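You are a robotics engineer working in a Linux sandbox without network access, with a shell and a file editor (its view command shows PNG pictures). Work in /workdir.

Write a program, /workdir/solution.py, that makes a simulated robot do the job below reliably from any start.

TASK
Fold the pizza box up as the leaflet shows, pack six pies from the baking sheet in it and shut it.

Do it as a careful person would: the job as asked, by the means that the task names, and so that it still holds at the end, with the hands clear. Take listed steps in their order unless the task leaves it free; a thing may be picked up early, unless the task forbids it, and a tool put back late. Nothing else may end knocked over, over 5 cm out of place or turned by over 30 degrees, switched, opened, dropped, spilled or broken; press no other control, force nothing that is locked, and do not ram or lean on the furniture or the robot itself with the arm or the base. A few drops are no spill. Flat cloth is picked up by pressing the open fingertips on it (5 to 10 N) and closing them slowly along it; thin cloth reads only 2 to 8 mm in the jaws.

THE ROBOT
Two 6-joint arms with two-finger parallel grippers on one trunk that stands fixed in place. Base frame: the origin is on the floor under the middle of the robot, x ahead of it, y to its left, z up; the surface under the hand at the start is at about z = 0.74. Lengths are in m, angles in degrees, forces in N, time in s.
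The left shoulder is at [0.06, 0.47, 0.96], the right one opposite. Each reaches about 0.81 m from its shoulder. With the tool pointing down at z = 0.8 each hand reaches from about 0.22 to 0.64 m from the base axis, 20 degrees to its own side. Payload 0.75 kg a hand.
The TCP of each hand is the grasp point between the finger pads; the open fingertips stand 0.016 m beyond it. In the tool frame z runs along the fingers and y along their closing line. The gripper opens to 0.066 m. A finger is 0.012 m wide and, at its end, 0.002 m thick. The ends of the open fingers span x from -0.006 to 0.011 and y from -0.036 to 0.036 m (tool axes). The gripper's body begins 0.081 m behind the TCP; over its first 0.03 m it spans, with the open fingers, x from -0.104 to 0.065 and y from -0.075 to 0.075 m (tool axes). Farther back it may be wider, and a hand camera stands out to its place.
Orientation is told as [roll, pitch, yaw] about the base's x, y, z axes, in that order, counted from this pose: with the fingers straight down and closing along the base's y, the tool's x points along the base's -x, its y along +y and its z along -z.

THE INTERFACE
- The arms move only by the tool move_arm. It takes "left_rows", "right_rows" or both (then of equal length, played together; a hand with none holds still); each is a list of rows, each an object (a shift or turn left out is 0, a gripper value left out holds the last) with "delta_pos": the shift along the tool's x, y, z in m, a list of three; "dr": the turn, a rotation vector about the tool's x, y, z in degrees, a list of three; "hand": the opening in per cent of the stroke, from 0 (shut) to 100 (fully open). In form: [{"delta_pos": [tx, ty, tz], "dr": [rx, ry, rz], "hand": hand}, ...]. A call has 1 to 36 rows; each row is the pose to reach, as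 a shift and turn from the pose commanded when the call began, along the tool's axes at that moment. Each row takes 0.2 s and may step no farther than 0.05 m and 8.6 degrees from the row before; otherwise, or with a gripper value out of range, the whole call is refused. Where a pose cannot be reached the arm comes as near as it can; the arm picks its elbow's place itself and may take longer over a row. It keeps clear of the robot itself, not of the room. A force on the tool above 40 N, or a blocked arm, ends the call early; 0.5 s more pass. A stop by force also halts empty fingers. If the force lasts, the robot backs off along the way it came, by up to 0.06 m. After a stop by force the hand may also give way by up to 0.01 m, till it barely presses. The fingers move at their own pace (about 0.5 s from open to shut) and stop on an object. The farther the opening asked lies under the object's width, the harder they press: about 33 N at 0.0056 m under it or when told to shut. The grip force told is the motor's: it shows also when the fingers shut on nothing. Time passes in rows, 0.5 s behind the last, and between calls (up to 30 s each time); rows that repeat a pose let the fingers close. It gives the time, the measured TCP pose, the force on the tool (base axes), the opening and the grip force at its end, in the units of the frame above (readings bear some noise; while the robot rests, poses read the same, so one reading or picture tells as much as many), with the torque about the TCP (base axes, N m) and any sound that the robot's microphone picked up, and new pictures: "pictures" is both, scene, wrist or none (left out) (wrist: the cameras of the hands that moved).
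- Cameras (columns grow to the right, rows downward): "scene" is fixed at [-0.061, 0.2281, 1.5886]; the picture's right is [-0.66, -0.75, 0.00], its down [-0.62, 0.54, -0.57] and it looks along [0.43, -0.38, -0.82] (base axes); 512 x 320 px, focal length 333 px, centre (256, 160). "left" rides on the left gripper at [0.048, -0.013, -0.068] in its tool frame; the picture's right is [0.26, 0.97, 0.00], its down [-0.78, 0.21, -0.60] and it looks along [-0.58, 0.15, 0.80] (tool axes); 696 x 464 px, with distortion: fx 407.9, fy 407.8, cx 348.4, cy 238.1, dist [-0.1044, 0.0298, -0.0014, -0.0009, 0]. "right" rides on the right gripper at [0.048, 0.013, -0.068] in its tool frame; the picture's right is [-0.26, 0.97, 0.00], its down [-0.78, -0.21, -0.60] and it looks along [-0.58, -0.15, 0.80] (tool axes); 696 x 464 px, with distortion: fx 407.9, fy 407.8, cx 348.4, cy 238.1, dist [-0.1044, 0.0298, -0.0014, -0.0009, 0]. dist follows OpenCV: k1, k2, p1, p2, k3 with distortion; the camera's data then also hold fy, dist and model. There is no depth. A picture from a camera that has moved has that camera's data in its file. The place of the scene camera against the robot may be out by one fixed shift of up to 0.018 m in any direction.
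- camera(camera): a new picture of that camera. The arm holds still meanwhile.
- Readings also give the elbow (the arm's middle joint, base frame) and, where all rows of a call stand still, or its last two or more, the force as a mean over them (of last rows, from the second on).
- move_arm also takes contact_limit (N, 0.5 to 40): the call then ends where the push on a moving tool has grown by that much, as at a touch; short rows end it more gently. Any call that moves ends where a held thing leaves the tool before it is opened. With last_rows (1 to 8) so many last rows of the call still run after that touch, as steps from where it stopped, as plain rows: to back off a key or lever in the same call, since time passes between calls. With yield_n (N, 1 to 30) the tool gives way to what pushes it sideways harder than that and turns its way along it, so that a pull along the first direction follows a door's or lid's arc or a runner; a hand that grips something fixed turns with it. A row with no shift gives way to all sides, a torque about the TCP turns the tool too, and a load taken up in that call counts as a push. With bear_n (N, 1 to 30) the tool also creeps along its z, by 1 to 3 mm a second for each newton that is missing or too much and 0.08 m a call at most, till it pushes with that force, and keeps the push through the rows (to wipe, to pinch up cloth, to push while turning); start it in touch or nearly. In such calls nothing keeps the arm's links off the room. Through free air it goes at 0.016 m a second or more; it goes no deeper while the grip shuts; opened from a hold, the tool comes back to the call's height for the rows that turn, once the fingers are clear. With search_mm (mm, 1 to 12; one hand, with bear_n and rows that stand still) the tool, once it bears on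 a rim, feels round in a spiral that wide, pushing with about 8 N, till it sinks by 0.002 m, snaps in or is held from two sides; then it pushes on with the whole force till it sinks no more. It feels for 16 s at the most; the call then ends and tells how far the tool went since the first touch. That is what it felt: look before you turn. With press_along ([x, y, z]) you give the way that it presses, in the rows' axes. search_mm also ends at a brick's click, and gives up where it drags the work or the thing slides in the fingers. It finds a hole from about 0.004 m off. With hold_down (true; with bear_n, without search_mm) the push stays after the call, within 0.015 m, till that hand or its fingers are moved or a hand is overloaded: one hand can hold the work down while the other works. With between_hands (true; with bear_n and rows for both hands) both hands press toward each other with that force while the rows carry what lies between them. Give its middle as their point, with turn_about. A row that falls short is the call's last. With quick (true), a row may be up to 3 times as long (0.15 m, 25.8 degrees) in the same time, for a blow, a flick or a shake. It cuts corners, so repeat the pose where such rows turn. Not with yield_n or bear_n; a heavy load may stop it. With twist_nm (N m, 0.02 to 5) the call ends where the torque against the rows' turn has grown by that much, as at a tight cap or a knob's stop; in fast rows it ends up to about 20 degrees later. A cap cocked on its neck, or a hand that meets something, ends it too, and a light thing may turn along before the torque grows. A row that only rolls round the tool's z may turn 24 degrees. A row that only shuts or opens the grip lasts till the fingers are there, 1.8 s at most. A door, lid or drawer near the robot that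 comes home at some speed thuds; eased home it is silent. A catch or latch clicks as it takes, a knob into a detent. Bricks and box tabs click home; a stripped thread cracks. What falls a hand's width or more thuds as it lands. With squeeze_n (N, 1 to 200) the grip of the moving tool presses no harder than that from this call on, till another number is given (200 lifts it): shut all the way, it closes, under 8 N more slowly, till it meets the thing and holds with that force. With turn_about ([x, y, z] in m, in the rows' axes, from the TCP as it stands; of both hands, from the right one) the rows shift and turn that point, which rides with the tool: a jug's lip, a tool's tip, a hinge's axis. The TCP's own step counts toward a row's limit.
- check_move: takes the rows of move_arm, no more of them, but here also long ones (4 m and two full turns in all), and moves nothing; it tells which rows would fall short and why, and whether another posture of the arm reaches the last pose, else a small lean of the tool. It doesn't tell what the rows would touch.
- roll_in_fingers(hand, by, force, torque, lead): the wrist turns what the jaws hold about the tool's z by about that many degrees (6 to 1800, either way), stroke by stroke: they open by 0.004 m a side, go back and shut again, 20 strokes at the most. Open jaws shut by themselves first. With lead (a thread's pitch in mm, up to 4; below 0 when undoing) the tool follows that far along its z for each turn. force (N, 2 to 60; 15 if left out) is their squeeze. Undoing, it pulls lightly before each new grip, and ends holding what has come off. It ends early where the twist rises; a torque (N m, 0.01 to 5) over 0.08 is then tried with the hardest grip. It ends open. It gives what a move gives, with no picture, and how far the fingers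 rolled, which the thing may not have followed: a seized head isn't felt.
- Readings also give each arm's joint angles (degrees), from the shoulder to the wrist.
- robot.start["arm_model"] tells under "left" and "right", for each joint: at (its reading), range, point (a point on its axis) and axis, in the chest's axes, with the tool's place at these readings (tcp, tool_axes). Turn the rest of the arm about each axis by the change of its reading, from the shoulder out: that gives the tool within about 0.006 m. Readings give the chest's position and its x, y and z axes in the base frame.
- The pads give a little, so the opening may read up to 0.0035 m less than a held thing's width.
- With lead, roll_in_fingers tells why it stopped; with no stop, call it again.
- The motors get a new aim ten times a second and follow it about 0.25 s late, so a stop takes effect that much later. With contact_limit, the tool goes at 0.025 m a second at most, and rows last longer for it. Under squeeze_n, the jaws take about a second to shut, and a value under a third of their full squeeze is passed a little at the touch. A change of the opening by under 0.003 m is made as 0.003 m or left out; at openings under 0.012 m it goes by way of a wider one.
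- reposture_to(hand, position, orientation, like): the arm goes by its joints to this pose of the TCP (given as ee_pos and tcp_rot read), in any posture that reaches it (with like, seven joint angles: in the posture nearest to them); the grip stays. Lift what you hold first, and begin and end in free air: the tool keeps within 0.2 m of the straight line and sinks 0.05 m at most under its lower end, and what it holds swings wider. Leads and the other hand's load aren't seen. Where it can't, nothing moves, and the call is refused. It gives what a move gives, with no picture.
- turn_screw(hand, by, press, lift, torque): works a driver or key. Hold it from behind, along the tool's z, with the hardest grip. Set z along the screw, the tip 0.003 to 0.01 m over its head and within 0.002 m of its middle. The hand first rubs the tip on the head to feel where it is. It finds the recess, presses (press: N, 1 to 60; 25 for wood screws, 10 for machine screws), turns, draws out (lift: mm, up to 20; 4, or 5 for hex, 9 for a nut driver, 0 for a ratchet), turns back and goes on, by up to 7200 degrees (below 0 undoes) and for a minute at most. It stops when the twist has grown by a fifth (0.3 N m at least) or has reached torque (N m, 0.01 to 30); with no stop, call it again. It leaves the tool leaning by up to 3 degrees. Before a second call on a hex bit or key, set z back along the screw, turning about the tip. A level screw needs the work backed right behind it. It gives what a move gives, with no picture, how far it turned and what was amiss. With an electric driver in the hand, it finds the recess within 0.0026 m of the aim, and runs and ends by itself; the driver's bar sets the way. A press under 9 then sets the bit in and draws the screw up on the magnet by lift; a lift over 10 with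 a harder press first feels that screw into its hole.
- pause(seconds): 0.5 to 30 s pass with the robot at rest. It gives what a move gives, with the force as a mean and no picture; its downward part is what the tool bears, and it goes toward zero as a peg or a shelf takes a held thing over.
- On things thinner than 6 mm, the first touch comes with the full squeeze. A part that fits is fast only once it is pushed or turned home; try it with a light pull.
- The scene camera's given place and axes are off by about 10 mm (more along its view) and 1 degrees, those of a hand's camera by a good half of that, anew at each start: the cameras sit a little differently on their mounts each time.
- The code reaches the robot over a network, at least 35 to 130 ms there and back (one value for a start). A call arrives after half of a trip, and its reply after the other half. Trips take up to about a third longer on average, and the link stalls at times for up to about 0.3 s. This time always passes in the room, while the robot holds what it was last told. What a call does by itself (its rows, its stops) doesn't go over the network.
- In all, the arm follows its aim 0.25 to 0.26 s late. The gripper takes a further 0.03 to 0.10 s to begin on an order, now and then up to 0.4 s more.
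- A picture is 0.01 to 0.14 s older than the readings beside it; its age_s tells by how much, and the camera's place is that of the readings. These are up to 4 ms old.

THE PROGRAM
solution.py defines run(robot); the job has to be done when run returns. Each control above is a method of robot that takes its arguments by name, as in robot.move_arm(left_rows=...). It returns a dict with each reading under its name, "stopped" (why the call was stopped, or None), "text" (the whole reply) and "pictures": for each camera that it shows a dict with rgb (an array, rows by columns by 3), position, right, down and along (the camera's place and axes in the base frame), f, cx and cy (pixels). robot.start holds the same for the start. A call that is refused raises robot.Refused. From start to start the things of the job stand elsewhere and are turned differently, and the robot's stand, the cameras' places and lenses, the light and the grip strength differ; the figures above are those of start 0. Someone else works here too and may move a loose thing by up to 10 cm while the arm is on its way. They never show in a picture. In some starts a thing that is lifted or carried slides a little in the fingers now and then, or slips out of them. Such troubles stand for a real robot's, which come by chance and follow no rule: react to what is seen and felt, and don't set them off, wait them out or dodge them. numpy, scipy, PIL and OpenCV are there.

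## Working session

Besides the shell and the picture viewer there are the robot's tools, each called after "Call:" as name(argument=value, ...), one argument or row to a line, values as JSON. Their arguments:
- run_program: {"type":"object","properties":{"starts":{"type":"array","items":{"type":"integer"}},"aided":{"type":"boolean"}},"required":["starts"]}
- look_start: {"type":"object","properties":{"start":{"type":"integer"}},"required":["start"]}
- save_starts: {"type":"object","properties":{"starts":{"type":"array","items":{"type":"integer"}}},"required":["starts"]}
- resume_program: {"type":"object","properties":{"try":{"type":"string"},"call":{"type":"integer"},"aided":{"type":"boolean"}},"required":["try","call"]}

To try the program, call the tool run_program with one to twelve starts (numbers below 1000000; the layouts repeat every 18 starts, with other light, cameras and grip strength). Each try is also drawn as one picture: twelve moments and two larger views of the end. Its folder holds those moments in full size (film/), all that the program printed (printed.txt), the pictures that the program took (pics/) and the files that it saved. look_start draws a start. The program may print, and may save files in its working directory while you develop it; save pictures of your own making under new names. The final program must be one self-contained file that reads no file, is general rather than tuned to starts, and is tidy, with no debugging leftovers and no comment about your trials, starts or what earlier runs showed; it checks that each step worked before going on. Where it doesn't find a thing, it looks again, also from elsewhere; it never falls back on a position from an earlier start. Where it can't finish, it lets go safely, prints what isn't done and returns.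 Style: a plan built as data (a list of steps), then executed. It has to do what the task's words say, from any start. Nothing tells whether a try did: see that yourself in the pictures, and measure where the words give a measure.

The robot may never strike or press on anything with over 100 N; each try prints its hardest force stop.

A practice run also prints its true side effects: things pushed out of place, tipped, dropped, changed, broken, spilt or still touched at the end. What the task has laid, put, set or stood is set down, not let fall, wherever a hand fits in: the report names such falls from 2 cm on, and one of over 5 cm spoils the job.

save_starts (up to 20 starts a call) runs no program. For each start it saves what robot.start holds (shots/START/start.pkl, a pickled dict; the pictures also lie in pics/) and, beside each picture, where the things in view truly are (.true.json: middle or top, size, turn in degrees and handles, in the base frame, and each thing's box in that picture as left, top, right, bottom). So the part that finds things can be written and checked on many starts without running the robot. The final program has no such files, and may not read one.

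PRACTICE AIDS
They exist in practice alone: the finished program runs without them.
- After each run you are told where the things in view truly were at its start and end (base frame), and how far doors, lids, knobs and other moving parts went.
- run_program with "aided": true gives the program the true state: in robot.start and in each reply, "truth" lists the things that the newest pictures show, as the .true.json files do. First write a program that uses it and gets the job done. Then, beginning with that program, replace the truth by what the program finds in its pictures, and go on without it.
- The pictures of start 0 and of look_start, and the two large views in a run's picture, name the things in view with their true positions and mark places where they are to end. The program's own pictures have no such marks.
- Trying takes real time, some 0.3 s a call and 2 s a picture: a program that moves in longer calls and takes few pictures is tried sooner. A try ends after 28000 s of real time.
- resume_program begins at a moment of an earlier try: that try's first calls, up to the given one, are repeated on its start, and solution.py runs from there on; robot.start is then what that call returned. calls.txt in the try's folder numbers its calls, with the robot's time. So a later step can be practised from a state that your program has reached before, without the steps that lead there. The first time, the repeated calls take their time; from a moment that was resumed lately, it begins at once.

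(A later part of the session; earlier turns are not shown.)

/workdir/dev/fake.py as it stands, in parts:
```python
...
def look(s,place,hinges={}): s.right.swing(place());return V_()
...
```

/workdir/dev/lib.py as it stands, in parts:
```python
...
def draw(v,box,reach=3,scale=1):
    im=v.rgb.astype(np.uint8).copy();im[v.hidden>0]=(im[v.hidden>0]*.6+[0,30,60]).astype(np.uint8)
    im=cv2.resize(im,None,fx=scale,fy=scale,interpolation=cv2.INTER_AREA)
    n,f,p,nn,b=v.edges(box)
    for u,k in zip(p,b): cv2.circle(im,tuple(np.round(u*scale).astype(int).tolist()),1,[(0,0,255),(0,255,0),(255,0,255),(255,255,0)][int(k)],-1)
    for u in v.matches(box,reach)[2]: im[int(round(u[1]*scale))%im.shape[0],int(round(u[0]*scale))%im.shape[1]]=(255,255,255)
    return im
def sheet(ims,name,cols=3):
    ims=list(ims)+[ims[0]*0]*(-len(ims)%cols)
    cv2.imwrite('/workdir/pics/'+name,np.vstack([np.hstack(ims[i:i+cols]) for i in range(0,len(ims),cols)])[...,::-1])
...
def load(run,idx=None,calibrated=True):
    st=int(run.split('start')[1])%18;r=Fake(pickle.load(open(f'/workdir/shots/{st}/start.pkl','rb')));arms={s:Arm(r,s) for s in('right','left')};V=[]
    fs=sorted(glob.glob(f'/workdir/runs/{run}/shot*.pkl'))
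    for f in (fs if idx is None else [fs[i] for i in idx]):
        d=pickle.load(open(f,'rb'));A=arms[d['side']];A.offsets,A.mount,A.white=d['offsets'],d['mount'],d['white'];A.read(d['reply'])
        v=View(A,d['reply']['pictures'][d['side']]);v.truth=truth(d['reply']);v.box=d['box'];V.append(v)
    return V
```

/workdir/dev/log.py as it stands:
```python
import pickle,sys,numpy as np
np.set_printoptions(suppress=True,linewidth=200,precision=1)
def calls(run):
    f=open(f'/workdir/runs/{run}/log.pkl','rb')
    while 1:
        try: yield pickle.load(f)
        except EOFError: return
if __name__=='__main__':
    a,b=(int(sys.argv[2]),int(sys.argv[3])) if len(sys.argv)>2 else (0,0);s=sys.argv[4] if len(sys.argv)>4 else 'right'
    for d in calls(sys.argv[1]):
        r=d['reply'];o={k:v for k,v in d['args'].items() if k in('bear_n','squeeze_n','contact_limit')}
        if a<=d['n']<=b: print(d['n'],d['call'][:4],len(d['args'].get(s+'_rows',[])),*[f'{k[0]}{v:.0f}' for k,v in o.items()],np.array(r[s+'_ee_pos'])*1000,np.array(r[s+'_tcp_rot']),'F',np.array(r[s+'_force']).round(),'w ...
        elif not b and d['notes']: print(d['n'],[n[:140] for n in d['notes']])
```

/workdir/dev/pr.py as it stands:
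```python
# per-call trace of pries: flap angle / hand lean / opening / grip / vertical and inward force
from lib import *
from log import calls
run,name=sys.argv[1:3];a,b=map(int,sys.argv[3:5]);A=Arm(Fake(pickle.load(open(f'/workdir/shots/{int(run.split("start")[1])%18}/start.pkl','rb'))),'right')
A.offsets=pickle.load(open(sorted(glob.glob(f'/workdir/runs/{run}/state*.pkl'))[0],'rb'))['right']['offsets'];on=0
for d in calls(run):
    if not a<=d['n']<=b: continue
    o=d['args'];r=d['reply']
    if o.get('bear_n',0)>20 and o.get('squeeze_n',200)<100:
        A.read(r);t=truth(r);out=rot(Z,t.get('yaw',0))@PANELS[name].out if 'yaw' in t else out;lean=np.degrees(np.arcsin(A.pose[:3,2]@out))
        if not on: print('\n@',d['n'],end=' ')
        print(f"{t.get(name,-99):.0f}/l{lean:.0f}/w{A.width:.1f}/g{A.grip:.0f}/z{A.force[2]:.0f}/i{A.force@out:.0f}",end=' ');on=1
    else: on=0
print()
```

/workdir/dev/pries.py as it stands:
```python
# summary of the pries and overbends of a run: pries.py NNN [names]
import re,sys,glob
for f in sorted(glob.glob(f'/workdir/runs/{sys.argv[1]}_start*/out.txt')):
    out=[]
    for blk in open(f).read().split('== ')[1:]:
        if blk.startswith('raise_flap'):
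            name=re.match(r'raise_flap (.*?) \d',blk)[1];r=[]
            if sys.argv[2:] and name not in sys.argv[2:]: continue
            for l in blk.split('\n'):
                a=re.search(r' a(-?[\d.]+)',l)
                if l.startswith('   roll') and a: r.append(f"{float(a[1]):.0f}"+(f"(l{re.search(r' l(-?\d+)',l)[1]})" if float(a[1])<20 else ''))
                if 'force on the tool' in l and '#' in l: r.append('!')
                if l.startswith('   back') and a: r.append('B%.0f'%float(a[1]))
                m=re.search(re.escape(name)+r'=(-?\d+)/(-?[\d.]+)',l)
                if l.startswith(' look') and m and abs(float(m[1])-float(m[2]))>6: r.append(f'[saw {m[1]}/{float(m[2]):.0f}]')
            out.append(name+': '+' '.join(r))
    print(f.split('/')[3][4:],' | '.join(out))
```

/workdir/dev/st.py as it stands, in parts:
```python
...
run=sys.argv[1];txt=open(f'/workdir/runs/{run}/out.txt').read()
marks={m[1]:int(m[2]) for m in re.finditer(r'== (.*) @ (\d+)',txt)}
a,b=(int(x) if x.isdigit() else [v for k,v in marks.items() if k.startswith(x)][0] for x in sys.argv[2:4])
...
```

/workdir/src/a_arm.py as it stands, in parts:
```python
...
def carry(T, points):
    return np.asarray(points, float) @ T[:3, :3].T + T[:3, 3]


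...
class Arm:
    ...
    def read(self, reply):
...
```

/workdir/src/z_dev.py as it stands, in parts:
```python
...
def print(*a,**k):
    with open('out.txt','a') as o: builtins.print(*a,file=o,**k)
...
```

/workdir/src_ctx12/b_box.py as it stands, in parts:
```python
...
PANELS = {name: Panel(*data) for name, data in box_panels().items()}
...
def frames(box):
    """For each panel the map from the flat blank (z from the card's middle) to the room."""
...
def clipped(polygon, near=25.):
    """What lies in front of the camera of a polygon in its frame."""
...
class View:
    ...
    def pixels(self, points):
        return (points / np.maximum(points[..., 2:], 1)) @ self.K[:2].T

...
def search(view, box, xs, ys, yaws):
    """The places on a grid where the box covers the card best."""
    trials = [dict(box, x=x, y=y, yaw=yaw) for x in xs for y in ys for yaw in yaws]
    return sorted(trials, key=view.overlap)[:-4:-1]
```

```bash
cd /workdir; for s in 3 6 13 25 27 28 29 34 17 23; do echo "--- $s"; awk '/== raise_back/,/== pack/' runs/077_start$s/out.txt | grep -e "22, 20" -e free -e look | cut -c1-170 | tail -4 | sed 's/ tip / /; s/far wing=[0-9]* //'; done; awk '/== raise_back/,0' runs/077_start30/out.txt | head -5
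```

```text
--- 3
 look90 sh0.73 ov0.34 at 402,-236,-1 err[ 1.4 -0.7 -1.6 -0.2] flap=100/99.5
   [22, 20, 114] [  43. -294.  160.] F [2. 1. 1.] w2 x=401 y=-233 yaw=-1 tilt=1 lid=18 flap=114 
   free [  43. -225.  303.] F [ 0.  1. -4.] w24 x=401 y=-233 yaw=-1 tilt=0 flap=100 
 look91 sh0.80 ov0.92 at 402,-234,-1 err[ 0.6 -3.2 -0.5 -0.4] back=22/None lid=28/None
--- 6
 look78 sh0.82 ov0.89 at 391,-239,1 err[-2.9 -6.8  0.9 -0.6] flap=100/98.8
   [22, 20, 114] [  43. -292.  161.] F [2. 1. 1.] w2 x=394 y=-226 yaw=2 tilt=2 lid=16 flap=115 
   free [  45. -223.  302.] F [ 2.  0. -3.] w24 x=394 y=-226 yaw=2 tilt=0 flap=99 
 look79 sh0.91 ov0.95 at 392,-229,1 err[-1.7 -5.2  1.7 -0.6] back=22/None lid=20/None
--- 13
 look96 sh0.85 ov0.69 at 389,-231,2 err[-0.8 -0.7  0.1 -0.4] flap=103/102.7
   [22, 20, 114] [  45. -294.  160.] F [1. 2. 2.] w2 x=389 y=-226 yaw=2 tilt=0 lid=20 flap=114 
   free [  42. -224.  301.] F [ 2.  0. -4.] w24 x=389 y=-226 yaw=2 tilt=0 flap=102 
 look97 sh0.88 ov0.87 at 386,-227,1 err[-1.9 -3.2  1.8 -0.8] back=17/None lid=25/None
--- 25
 look101 sh0.81 ov0.86 at 401,-238,-1 err[ 3.  -4.5  0.4 -1. ] flap=101/100.0
   [22, 20, 114] [  44. -293.  161.] F [0. 2. 1.] w2 x=398 y=-227 yaw=-1 tilt=1 lid=16 flap=114 
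   free [  43. -222.  302.] F [ 1.  1. -4.] w24 x=398 y=-227 yaw=-1 tilt=0 flap=101 
 look102 sh0.83 ov0.98 at 398,-232,-1 err[-1.5 -4.2  2.6 -0.5] back=19/None lid=27/None
--- 27
 look91 sh0.80 ov0.84 at 393,-223,1 err[ 7.9  0.8 -1.3 -0.1] flap=101/100.7
   [22, 20, 114] [  43. -292.  161.] F [1. 0. 1.] w2 x=385 y=-222 yaw=1 tilt=1 lid=18 flap=114 
   free [  45. -225.  303.] F [-0. -0. -3.] w24 x=385 y=-222 yaw=1 tilt=0 flap=101 
 look92 sh0.84 ov0.89 at 391,-224,1 err[ 6.8 -1.7  1.1 -0.3] back=21/None lid=30/None
--- 28
 look74 sh0.87 ov0.75 at 396,-242,2 err[4.3 3.9 0.2 0.7] flap=103/102.6
   [22, 20, 114] [  43. -293.  161.] F [1. 1. 1.] w2 x=391 y=-243 yaw=1 tilt=1 lid=18 flap=115 
   free [  44. -221.  306.] F [ 1.  0. -5.] w24 x=391 y=-243 yaw=1 tilt=0 flap=103 
 look75 sh0.84 ov0.95 at 395,-236,2 err[4.6 4.9 1.8 0.6] back=20/None lid=24/None
--- 29
 look78 sh0.88 ov0.94 at 401,-238,-1 err[ 0.5  1.3  0.6 -0.2] flap=100/99.6
   [22, 20, 114] [  43. -294.  161.] F [ 1. -2.  1.] w2 x=398 y=-242 yaw=-3 tilt=0 lid=23 flap=113 
   free [  43. -224.  301.] F [ 1. -0. -4.] w24 x=398 y=-242 yaw=-3 tilt=0 flap=100 
 look79 sh0.88 ov0.96 at 399,-240,-2 err[-0.6  0.3  1.4  0. ] back=18/None lid=30/None
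--- 34
 look89 sh0.82 ov0.90 at 400,-242,-1 err[ 1.8  0.2 -1.2  0.3] flap=101/100.8
   [22, 20, 114] [  45. -294.  161.] F [2. 1. 1.] w2 x=397 y=-242 yaw=-1 tilt=0 lid=21 flap=113 
   free [  47. -222.  302.] F [ 0. -0. -3.] w24 x=397 y=-242 yaw=-1 tilt=0 flap=101 
 look90 sh0.88 ov0.90 at 398,-242,-1 err[ 1.1 -0.5  0.4 -0.2] back=20/None lid=24/None
--- 17
 look106 sh0.83 ov0.11 at 400,-227,-0 err[ 5.2  1.2 -1.  -0.4] flap=104/103.1
   [22, 20, 114] [  44. -294.  160.] F [1. 0. 1.] w2 x=398 y=-223 yaw=0 tilt=1 lid=16 flap=115 
   free [  48. -222.  302.] F [ 0. -0. -4.] w24 x=398 y=-223 yaw=0 tilt=0 lid=20 flap=83 
 look107 sh0.78 ov0.97 at 399,-218,-0 err[2.  2.1 1.5 0.7] back=30/34.2 lid=27/20.6
--- 23
 look84 sh0.86 ov0.95 at 400,-230,-1 err[ 3.5  1.5 -0.3  0.8] flap=103/103.0
   [22, 20, 114] [  43. -292.  160.] F [1. 2. 1.] w2 x=395 y=-225 yaw=-2 tilt=2 lid=15 flap=115 
   free [  44. -224.  303.] F [ 1.  0. -4.] w24 x=395 y=-225 yaw=-2 tilt=0 back=36 lid=20 flap=83 
 look85 sh0.88 ov0.97 at 399,-220,-1 err[4.4 3.5 2.3 1.2] back=31/34.9 lid=22/19.8
```

```bash
cd /workdir; cat > /tmp/a.py <<'E'
import sys;sys.path.insert(0,'/workdir/dev')
from lib import *
ims=[]
for r,i in (('077_start17',89),('077_start23',84)):
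    v=load(r,[i])[0];print(v.arm.white,v.card.mean(),v.hidden.mean())
    im=draw(v,dict(v.box),3,.7);ims.append(im);ims.append(cv2.resize(np.dstack([v.card*255]*3).astype(np.uint8),im.shape[1::-1]))
sheet(ims,'f.png',2)
E
python3 /tmp/a.py
```

```text
[1. 1. 1.] 0.14286377824019025 0.30000247720967105
[1.1 1.  0.9] 0.252842598097503 0.2799711405073325
```

View /workdir/pics/f.png

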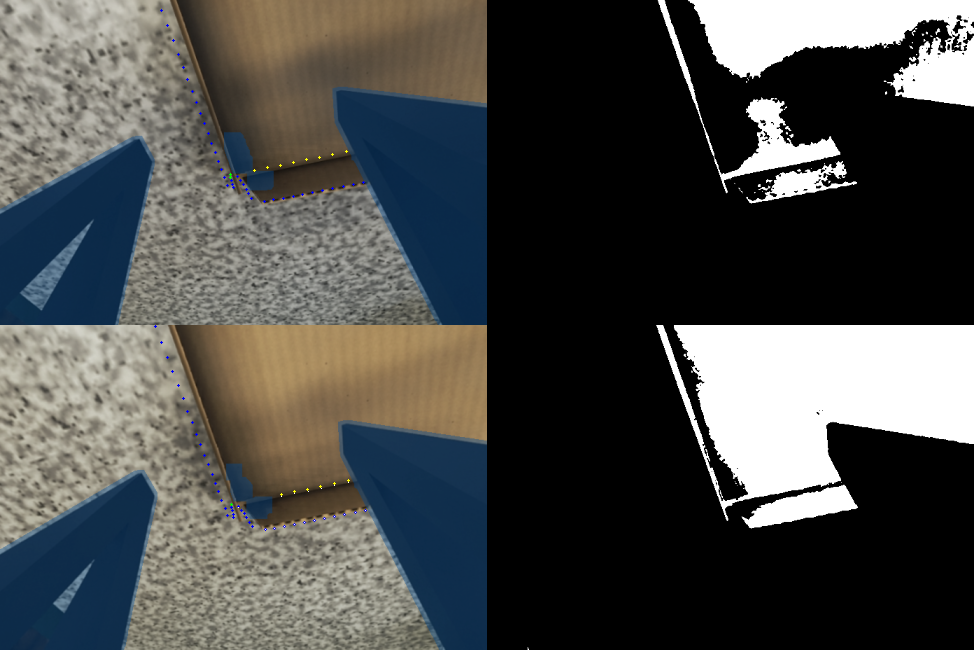

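```bash
cd /workdir; cat > /tmp/a.py <<'E'
import sys;sys.path.insert(0,'/workdir/dev')
from lib import *
import re
np.set_printoptions(precision=3)
for s in (3,6,13,17,19,23,25,27,28,29,30,34):
    r=f'077_start{s}';txt=open(f'/workdir/runs/{r}/out.txt').read()
    looks=[(int(m[1]),float(m[2])) for m in re.finditer(r'look(\d+) sh(\S+)',txt)]
    idx=[i for i,sh in looks if sh>.55][::4];E=[];tin=[];W=[]
    for v in load(r,idx):
        t=v.truth
        if 'x' not in t: continue
        b=dict(v.box,**{k:x for k,x in t.items() if k not in('z','tilt')})
        m=np.zeros(v.grey.shape,np.uint8)
        for name,F in frames(b).items():
            p=clipped(carry(v.back@F,PANELS[name].corners))
            if len(p): cv2.fillConvexPoly(m,np.round(v.pixels(p)).astype(np.int32),1)
        K=np.ones((41,41));ins=(cv2.erode(m,K)>0)&(v.hidden==0);out=(cv2.dilate(m,K)==0)&(cv2.dilate(m,np.ones((161,161)))>0)&(v.hidden==0)
        if ins.sum()<1000: continue
        grain=cv2.blur(abs(v.grey-cv2.GaussianBlur(v.grey,(0,0),3)),(15,15))/(cv2.blur(v.grey,(15,15))+30)
        RG=(v.rgb/v.arm.white);RG=cv2.GaussianBlur(RG[...,0]-RG[...,1],(0,0),1)>0
        rules=[v.card,(v.tint>.06)&RG,(v.tint>np.where(grain<.025,.035,.085))&RG]
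        E.append([(1-q[ins].mean(),q[out].mean()) for q in rules]);tin.append(np.percentile(v.tint[ins],[5,50]));W.append(v.arm.white)
    E=np.array(E);print(s,len(E),'miss max',E[:,:,0].max(0),'false mean',E[:,:,1].mean(0),'max',E[:,:,1].max(0),'tint',np.min(tin,0),np.median(tin,0),'white',np.ptp(W,axis=0))
E
python3 /tmp/a.py
```

```text
3 21 miss max [0.076 0.016 0.048] false mean [0.041 0.066 0.07 ] max [0.181 0.204 0.289] tint [0.081 0.114] [0.116 0.156] white [0. 0. 0.]
6 19 miss max [0.037 0.016 0.033] false mean [0.005 0.016 0.025] max [0.073 0.11  0.198] tint [0.095 0.12 ] [0.112 0.137] white [0. 0. 0.]
13 22 miss max [0.162 0.018 0.029] false mean [0.06  0.068 0.069] max [0.269 0.286 0.319] tint [0.073 0.109] [0.102 0.133] white [0. 0. 0.]
17 20 miss max [0.421 0.12  0.042] false mean [0.003 0.009 0.053] max [0.02  0.062 0.226] tint [0.054 0.088] [0.111 0.149] white [0. 0. 0.]
19 9 miss max [0.069 0.015 0.028] false mean [0.001 0.014 0.012] max [0.006 0.04  0.037] tint [0.082 0.111] [0.113 0.145] white [0. 0. 0.]
23 19 miss max [0.044 0.021 0.043] false mean [0.036 0.046 0.061] max [0.68  0.712 0.69 ] tint [0.088 0.116] [0.115 0.141] white [0. 0. 0.]
25 25 miss max [0.04  0.01  0.037] false mean [0.007 0.021 0.04 ] max [0.036 0.077 0.232] tint [0.09  0.108] [0.112 0.141] white [0. 0. 0.]
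27 21 miss max [0.083 0.015 0.045] false mean [0.007 0.007 0.009] max [0.039 0.041 0.039] tint [0.078 0.109] [0.11  0.138] white [0. 0. 0.]
28 17 miss max [0.073 0.038 0.042] false mean [0.004 0.007 0.01 ] max [0.019 0.027 0.034] tint [0.083 0.112] [0.113 0.136] white [0. 0. 0.]
29 19 miss max [0.041 0.006 0.025] false mean [0.009 0.023 0.03 ] max [0.043 0.116 0.189] tint [0.097 0.133] [0.121 0.142] white [0. 0. 0.]
30 19 miss max [0.227 0.015 0.041] false mean [0.01  0.018 0.017] max [0.081 0.085 0.081] tint [0.067 0.11 ] [0.107 0.15 ] white [0. 0. 0.]
34 21 miss max [0.05  0.013 0.044] false mean [0.051 0.058 0.056] max [0.228 0.231 0.228] tint [0.087 0.118] [0.117 0.143] white [0. 0. 0.]
```

```bash
cd /workdir; python3 dev/pries.py 077 | cut -c1-420; grep -c again runs/077*/out.txt | tr '\n' ' '
```

```text
start13 far side: 13(l35) 67 ! [saw 39/32] 102 B80 ! ! B90 | near side: 3(l16) 7(l21) ! 9(l17) ! 10(l16) ! 11(l23) 5(l12) 55 ! 50 99 B84 B87 | top: 43 72 97 B80 | front: 51 94 93 | far wing: 12(l25) 64 ! 103 B98 | near wing: 18(l33) [saw -2/18] 67 107 | flap: 54 107 B97 B103
start17 far side: 50 ! 81 B82 B92 | near side: ! 0(l9) 6(l26) ! 14(l24) 65 101 B87 | top: 42 70 99 B82 | front: 50 82 98 | far wing: 27 81 ! B97 | near wing: [saw -6/1] 50 [saw 35/26] 83 108 | flap: 60 107 B103
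start19 far side: 57 ! 90 B78 ! B90 | near side: 58 ! 32 94 B86 B92 | top: 41 68 96 B84 | front: 52 89
start23 far side: 5(l19) 52 ! 82 ! B75 B83 | near side: 57 ! 31 84 B83 B91 [saw 101/91] | top: 42 71 100 B83 | front: ! 43 69 95 | far wing: 60 ! 96 ! B94 B100 | near wing: 62 ! 60 108 | flap: 58 82 B94 B103
start25 far side: 8(l21) 60 97 B79 B88 | near side: 8(l27) 9(l21) ! 10(l17) ! 26 ! 10(l11) ! 10(l23) ! 10(l25) ! 11(l10) ! 17(l9) ! 10(l11) ! 32 ! 13(l9) 65 105 B86 [saw 102/86] | top: 43 70 96 B76 | front: 52 89 | far wing: 15(l35) 72 95 B93 B102 [saw 96/102] | near wing: [saw -7/0] 0(l11) [saw -11/0] 9(l26) [saw -3/9] 59 105 | flap: 53 102 B96 B100
start27 far side: 5(l19) ! 12(l28) 56 ! 92 ! ! B84 ! ! B84 | near side: 3(l15) 50 95 B85 B90 [saw 102/90] [saw 101/90] [saw 109/90] | top: 40 80 [saw 52/46] B74 | front: 48 96 98 | far wing: 4(l14) 24 ! 72 ! 110 B101 | near wing: 15(l33) [saw 6/15] 46 75 105 | flap: 62 106 B101
start28 far side: 0(l11) 9(l23) ! ! 9(l14) 54 ! 99 ! ! B80 ! ! ! B84 ! ! ! B84 | near side: 23 94 B87 | top: 39 ! 77 [saw 52/44] B71 [saw 78/68] | front: 47 96 | far wing: 14(l30) ! 66 ! 108 B102 | near wing: 60 102 | flap: 60 110 B103
start29 far side: 18(l40) 71 ! B78 B91 | near side: 24 80 B80 B90 | top: 48 71 99 B80 | front: 51 92 | far wing: ! 18(l42) 73 ! 110 B99 | near wing: 59 ! 57 107 | flap: 62 [saw 41/34] 106 B100
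start3 far side: 0(l10) 4(l14) 10(l19) 57 ! 101 B84 | near side: 0(l12) 7(l26) ! 9(l12) 56 99 B82 B92 | top: 44 75 100 [saw 49/58] B87 | front: 50 98 | far wing: 6(l19) 54 ! 84 ! [saw 55/46] B94 B100 | near wing: 21 78 106 | flap: 60 [saw 39/32] 106 B100
start30 far side: ! 9(l33) 64 106 B86 [saw 106/86] B90 [saw 110/90] | near side: 0(l9) 4(l16) 6(l9) ! 6(l14) 8(l15) 8(l28) 53 ! 38 ! 36 79 B79 B88 | top: 11(l42) 52 89 B78 | front: 50 92 | far wing: 14(l44) 69 B87 B100 | near wing: 16(l33) [saw 6/16] 63 84 105 | flap: [saw 15/0] [saw 15/0] [saw 28/0] [saw 11/0] [saw 13/0]
start34 far side: 9(l23) ! ! 18(l30) 73 ! ! 83 ! 93 ! ! B80 ! ! ! B87 ! ! B80 ! ! B80 | near side: 0(l11) 0(l11) 5(l20) 7(l12) ! 12(l25) ! 12(l12) 64 103 B86 | top: 42 72 95 B82 | front: 50 98 | far wing: 20(l39) 72 B89 B100 | near wing: 17(l34) [saw 3/17] 53 77 106 | flap: 62 ! [saw 41/34] B87 B101
start6 far side: 15(l35) 69 ! 102 B72 B88 | near side: 9(l26) ! 16(l27) 67 104 B86 B88 | top: 46 89 B82 | front: 53 ! 99 89 | far wing: 14(l26) ! 48 85 [saw 48/41] B74 B100 | near wing: 12(l26) [saw 5/12] 40 72 106 | flap: 52 104 B99
runs/077_start13/out.txt:0 runs/077_start17/out.txt:2 runs/077_start19/out.txt:1 runs/077_start23/out.txt:1 runs/077_start25/out.txt:0 runs/077_start27/out.txt:0 runs/077_start28/out.txt:0 runs/077_start29/out.txt:0 runs/077_start3/out.txt:0 runs/077_start30/out.txt:1 runs/077_start34/out.txt:0 runs/077_start6/out.txt:0 
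```

```bash
cd /workdir; a=$(grep "== raise_flap near side" runs/077_start25/out.txt | sed 's/.*@ //;s/ .*//'); python3 dev/pr.py 077_start25 'near side' $a $((a+150)) | cut -c1-330; awk '/== raise_flap near side/,/== fold/' runs/077_start25/out.txt | cut -c1-120 | head -24;  a=$(grep "== raise_flap near side" runs/077_start19/out.txt | sed 's/.*@ //;s/ .*//'); python3 dev/pr.py 077_start19 'near side' $a $((a+30)) | cut -c1-330
```

```text
@ 176 0/l-2/w60.4/g4/z20/i5 -0/l-3/w60.4/g4/z28/i5 4/l0/w60.0/g8/z22/i7 7/l3/w60.0/g15/z28/i11 11/l6/w59.7/g15/z25/i11 15/l9/w59.3/g16/z26/i11 19/l13/w59.3/g14/z26/i12 23/l17/w58.9/g13/z22/i11 8/l22/w46.0/g0/z15/i9 8/l27/w41.4/g0/z26/i10 
@ 198 8/l-2/w60.8/g6/z24/i5 7/l-2/w60.8/g6/z25/i8 10/l-0/w60.4/g6/z22/i10 14/l3/w60.0/g17/z27/i13 18/l6/w60.0/g16/z24/i10 22/l9/w59.7/g19/z24/i12 26/l12/w59.3/g18/z24/i13 22/l16/w54.3/g2/z18/i9 9/l21/w43.3/g0/z22/i9 
@ 220 9/l-2/w58.9/g6/z23/i4 8/l-3/w58.9/g7/z21/i4 11/l-0/w58.9/g5/z25/i8 15/l3/w58.5/g17/z27/i9 19/l6/w58.1/g16/z25/i10 23/l9/w57.8/g18/z27/i11 26/l12/w55.9/g17/z25/i12 10/l17/w61.2/g0/z6/i-2 
@ 240 10/l-2/w57.8/g5/z24/i5 9/l-3/w57.8/g5/z27/i3 12/l-0/w57.8/g9/z22/i7 16/l3/w57.4/g18/z26/i10 19/l5/w57.0/g17/z26/i10 23/l9/w57.0/g16/z25/i11 27/l12/w56.6/g18/z25/i10 26/l17/w45.6/g7/z3/i-1 
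@ 272 10/l-2/w61.2/g8/z19/i4 8/l-3/w61.2/g4/z27/i8 12/l-0/w61.2/g9/z21/i10 16/l3/w60.8/g17/z27/i11 20/l6/w60.4/g16/z26/i13 24/l9/w60.0/g18/z25/i13 10/l11/w58.5/g0/z-1/i-2 
@ 291 10/l-2/w62.3/g6/z21/i6 9/l-3/w62.3/g7/z25/i7 13/l0/w62.3/g9/z28/i10 17/l3/w61.9/g17/z22/i10 21/l6/w61.6/g17/z26/i12 15/l9/w47.9/g17/z20/i9 18/l12/w47.9/g16/z23/i11 22/l16/w47.9/g15/z24/i13 28/l22/w47.9/g15/z24/i14 10/l23/w50.2/g0/z0/i-1 
@ 313 10/l-2/w62.3/g7/z19/i5 
== raise_flap near side 87 153 @ 163 19:49
 look24 sh0.69 ov0.99 at 401,-313,0 err[-1.8 -3.5 -0.5 -0.9] near side=1/0.1
   close in -9,1.8 out 51,-0.6 l-2 F-5,-2,20 w60 g4 d2,3,1 a0.1 
   roll in -5,2.5 out 32,21.5 l27 F-10,-8,26 w41 g0 d4,3,1 a7.9 
 look25 sh0.70 ov0.98 at 403,-313,-0 err[-1.9 -3.1 -0.8 -1.1] near side=10/7.9
   close in -11,1.7 out 50,-0.5 l-2 F-5,-2,24 w61 g6 d2,3,1 a7.8 
   roll in 3,2.6 out 43,18.2 l21 F-9,-6,22 w43 g0 d11,4,0 a9.4 
 look26 sh0.70 ov0.98 at 411,-313,-1 err[-2.  -3.4 -0.7 -1. ] near side=11/9.4
   close in -8,1.8 out 51,-0.1 l-2 F-4,-2,23 w59 g6 d2,3,1 a9.1 
   # 227 stopped in row 2 (right hand): the force on the tool passed its limit 
   roll in -1,2.4 out 58,19.8 l17 F2,3,6 w61 g0 d9,4,-0 a9.6  the force on the tool passed 
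 look27 sh0.69 ov0.98 at 420,-314,-2 err[-2.2 -3.1 -0.5 -1.1] near side=11/9.6
   close in -8,1.8 out 50,-0.2 l-2 F-5,-3,24 w58 g5 d1,3,1 a10.0 
   # 247 stopped in row 2 (right hand): the force on the tool passed its limit 
   roll in 4,3.9 out 48,17.0 l17 F1,2,3 w46 g7 d6,3,0 a26.5  the force on the tool passed 
 look28 sh0.70 ov0.98 at 423,-315,-3 err[-1.9 -3.1 -1.  -0.7] near side=13/9.6
 look29 sh0.59 ov0.97 at 421,-316,-3 err[-3.8 -4.2  0.2 -0.6] far side=86/89.0
   take in -5,22.7 out -3,22.9 l4 F7,2,-4 w2 g32 d-0,3,2 a92.6 
 look30 sh0.68 ov0.98 at 396,-318,1 err[-0.7 -4.4  0.2 -0.7] far side=91/89.7
 look31 sh0.69 ov0.99 at 395,-317,1 err[-2.1 -3.5 -0.8 -0.8] near side=13/9.6
   close in -11,2.0 out 50,-0.1 l-2 F-4,-2,19 w61 g8 d2,3,1 a9.7 
   # 278 stopped in row 2 (right hand): the force on the tool passed its limit 
   roll in -3,2.8 out 55,13.7 l11 F2,1,-1 w58 g0 d11,4,-0 a10.4  the force on the tool passed 
 look32 sh0.72 ov0.99 at 405,-316,0 err[-1.4 -3.2 -1.  -0.7] near side=13/10.4

@ 141 0/l-2/w59.5/g7/z18/i1 -0/l-3/w59.8/g4/z31/i5 2/l-1/w59.5/g9/z22/i7 6/l3/w59.2/g16/z32/i12 10/l5/w58.9/g15/z27/i11 13/l8/w58.9/g14/z28/i12 16/l11/w58.6/g14/z27/i13 21/l15/w58.2/g12/z29/i14 27/l20/w57.6/g12/z28/i14 34/l26/w57.0/g13/z27/i14 42/l33/w56.0/g10/z25/i13 50/l40/w55.0/g9/z23/i12 59/l48/w53.4/g8/z25/i10 
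```

```bash
cd /workdir; python3 - <<'E'
import sys,re,glob;sys.path.insert(0,'/workdir/dev')
from lib import *
from log import calls
for d in sorted(glob.glob('runs/077_start*')):
    run=d[5:];txt=open(d+'/out.txt').read();marks=[(int(m[2]),m[1]) for m in re.finditer(r'== (.*) @ (\d+)',txt)];o=[]
    for c in calls(run):
        for n in c['notes']:
            if 'force on the tool' in n:
                m=re.search(r'(\d+(\.\d+)?) N',n);st=[k for i,k in marks if i<c['n']][-1]
                o.append((st[:22].replace('raise_flap ',''),c['n'],c['args'].get('bear_n'),n))
    if run.endswith('34'): print(o[0][3]);print([(a,b,c) for a,b,c,_ in o])
    from collections import Counter
    print(run,dict(Counter(a for a,*_ in o)))
E
grep -n -i "force" runs/077_start34/calls.txt | cut -c1-200 | head -5; head -3 runs/077_start34/calls.txt | cut -c1-200
```

```text
077_start13 {'far side 87': 3, 'near side 8': 4, 'far wing 95': 1}
077_start17 {'far side 87': 1, 'near side 8': 2, 'fold_ear near back ear': 1, 'far wing 95': 1}
077_start19 {'far side 87': 2, 'near side 8': 1}
077_start23 {'far side 87': 2, 'near side 8': 1, 'front 50': 1, 'far wing 95': 2, 'near wing 5': 1, 'pack': 1}
077_start25 {'near side 8': 10}
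077_start27 {'far side 87': 6, 'fold_ear near back ear': 1, 'roll_over': 1, 'far wing 95': 2}
077_start28 {'far side 87': 12, 'top 65 120': 1, 'far wing 95': 2}
077_start29 {'far side 87': 1, 'far wing 95': 2, 'near wing 5': 1}
077_start3 {'far side 87': 1, 'near side 8': 1, 'far wing 95': 2}
077_start30 {'far side 87': 1, 'near side 8': 3}
stopped in row 4 (right hand): the force on the tool passed its limit at 48 N (the readings are from after the stop); the commanded pose is now the measured one
[('far side 87', 48, 10), ('far side 87', 70, 22), ('far side 87', 97, 10), ('far side 87', 123, 22), ('far side 87', 144, 22), ('far side 87', 157, 17), ('far side 87', 163, 17), ('far side 87', 177, 17), ('far side 87', 185, None), ('far side 87', 187, 17), ('far side 87', 212, None), ('far side 87', 214, 17), ('far side 87', 235, None), ('far side 87', 237, 17), ('near side 8', 350, 22), ('near side 8', 369, 22), ('roll_over', 695, None), ('flap 97 173', 959, 10)]
077_start34 {'far side 87': 14, 'near side 8': 2, 'roll_over': 1, 'flap 97 173': 1}
077_start6 {'far side 87': 1, 'near side 8': 1, 'front 50': 1, 'far wing 95': 1}
1 1.8 s reposture_to
2 3.8 s reposture_to
3 4.7 s move_arm
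```

```bash
cd /workdir; ls src dev exp
```

```text
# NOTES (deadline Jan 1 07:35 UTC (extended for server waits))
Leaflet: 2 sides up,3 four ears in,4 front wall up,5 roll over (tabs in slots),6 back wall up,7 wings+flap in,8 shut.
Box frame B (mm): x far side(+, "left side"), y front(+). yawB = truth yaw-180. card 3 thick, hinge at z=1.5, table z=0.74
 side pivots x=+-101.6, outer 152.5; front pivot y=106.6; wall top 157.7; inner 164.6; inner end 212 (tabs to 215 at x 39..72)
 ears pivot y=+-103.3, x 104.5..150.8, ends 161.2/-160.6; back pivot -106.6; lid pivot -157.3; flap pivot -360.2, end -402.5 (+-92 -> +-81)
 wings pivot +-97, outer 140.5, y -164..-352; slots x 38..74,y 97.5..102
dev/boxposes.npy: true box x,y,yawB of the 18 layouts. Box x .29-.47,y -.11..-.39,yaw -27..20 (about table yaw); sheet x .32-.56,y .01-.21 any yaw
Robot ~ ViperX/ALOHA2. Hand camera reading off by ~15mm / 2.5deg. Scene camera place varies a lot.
Arm FK at q=0 (right): waist z at (.06,-.47), shoulder z=.96 axis y, elbow +(.0595,0,.3) axis y, roll z, wrist pitch at +.3 (y), roll z, TCP +.2; tool axes = identity. left: mirrored (axes 0,3,5 negated)
Hand cam mount truly off by up to 13 mm (calibrate from fingertips in picture); joint offsets up to 5 deg; offsets-only model leaves ~1.2mm/0.2deg.
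dev/flat.py: outline of blank + edge fit (works). runs/003_start{0,7,2}/log.pkl: calibration pictures (last 4: opening 75,50,25,0)
dev:
L0.pkl
base0.py
base1.py
base2.py
boxposes.npy
cal0.pkl
cal2.pkl
cal7.pkl
design.py
fake.py
fing.py
fing2.py
flat.py
geo.py
hy.py
hy2.py
kin.py
lag.py
lay.py
lib.py
log.py
outl.py
pies.pkl
pr.py
pries.py
st.py
sweep.py
t1.py
t10.py
t11.py
t12.py
t13.py
t14.py
t2.py
t3.py
t4.py
t5.py
t6.py
t7.py
t8.py
t9.py
top.py
tr.py
vis0.py
vt.py

exp:
cal.py
e1.py
e2.py

src:
a_arm.py
b_box.py
c_cal.py
d_job.py
z_dev.py
```

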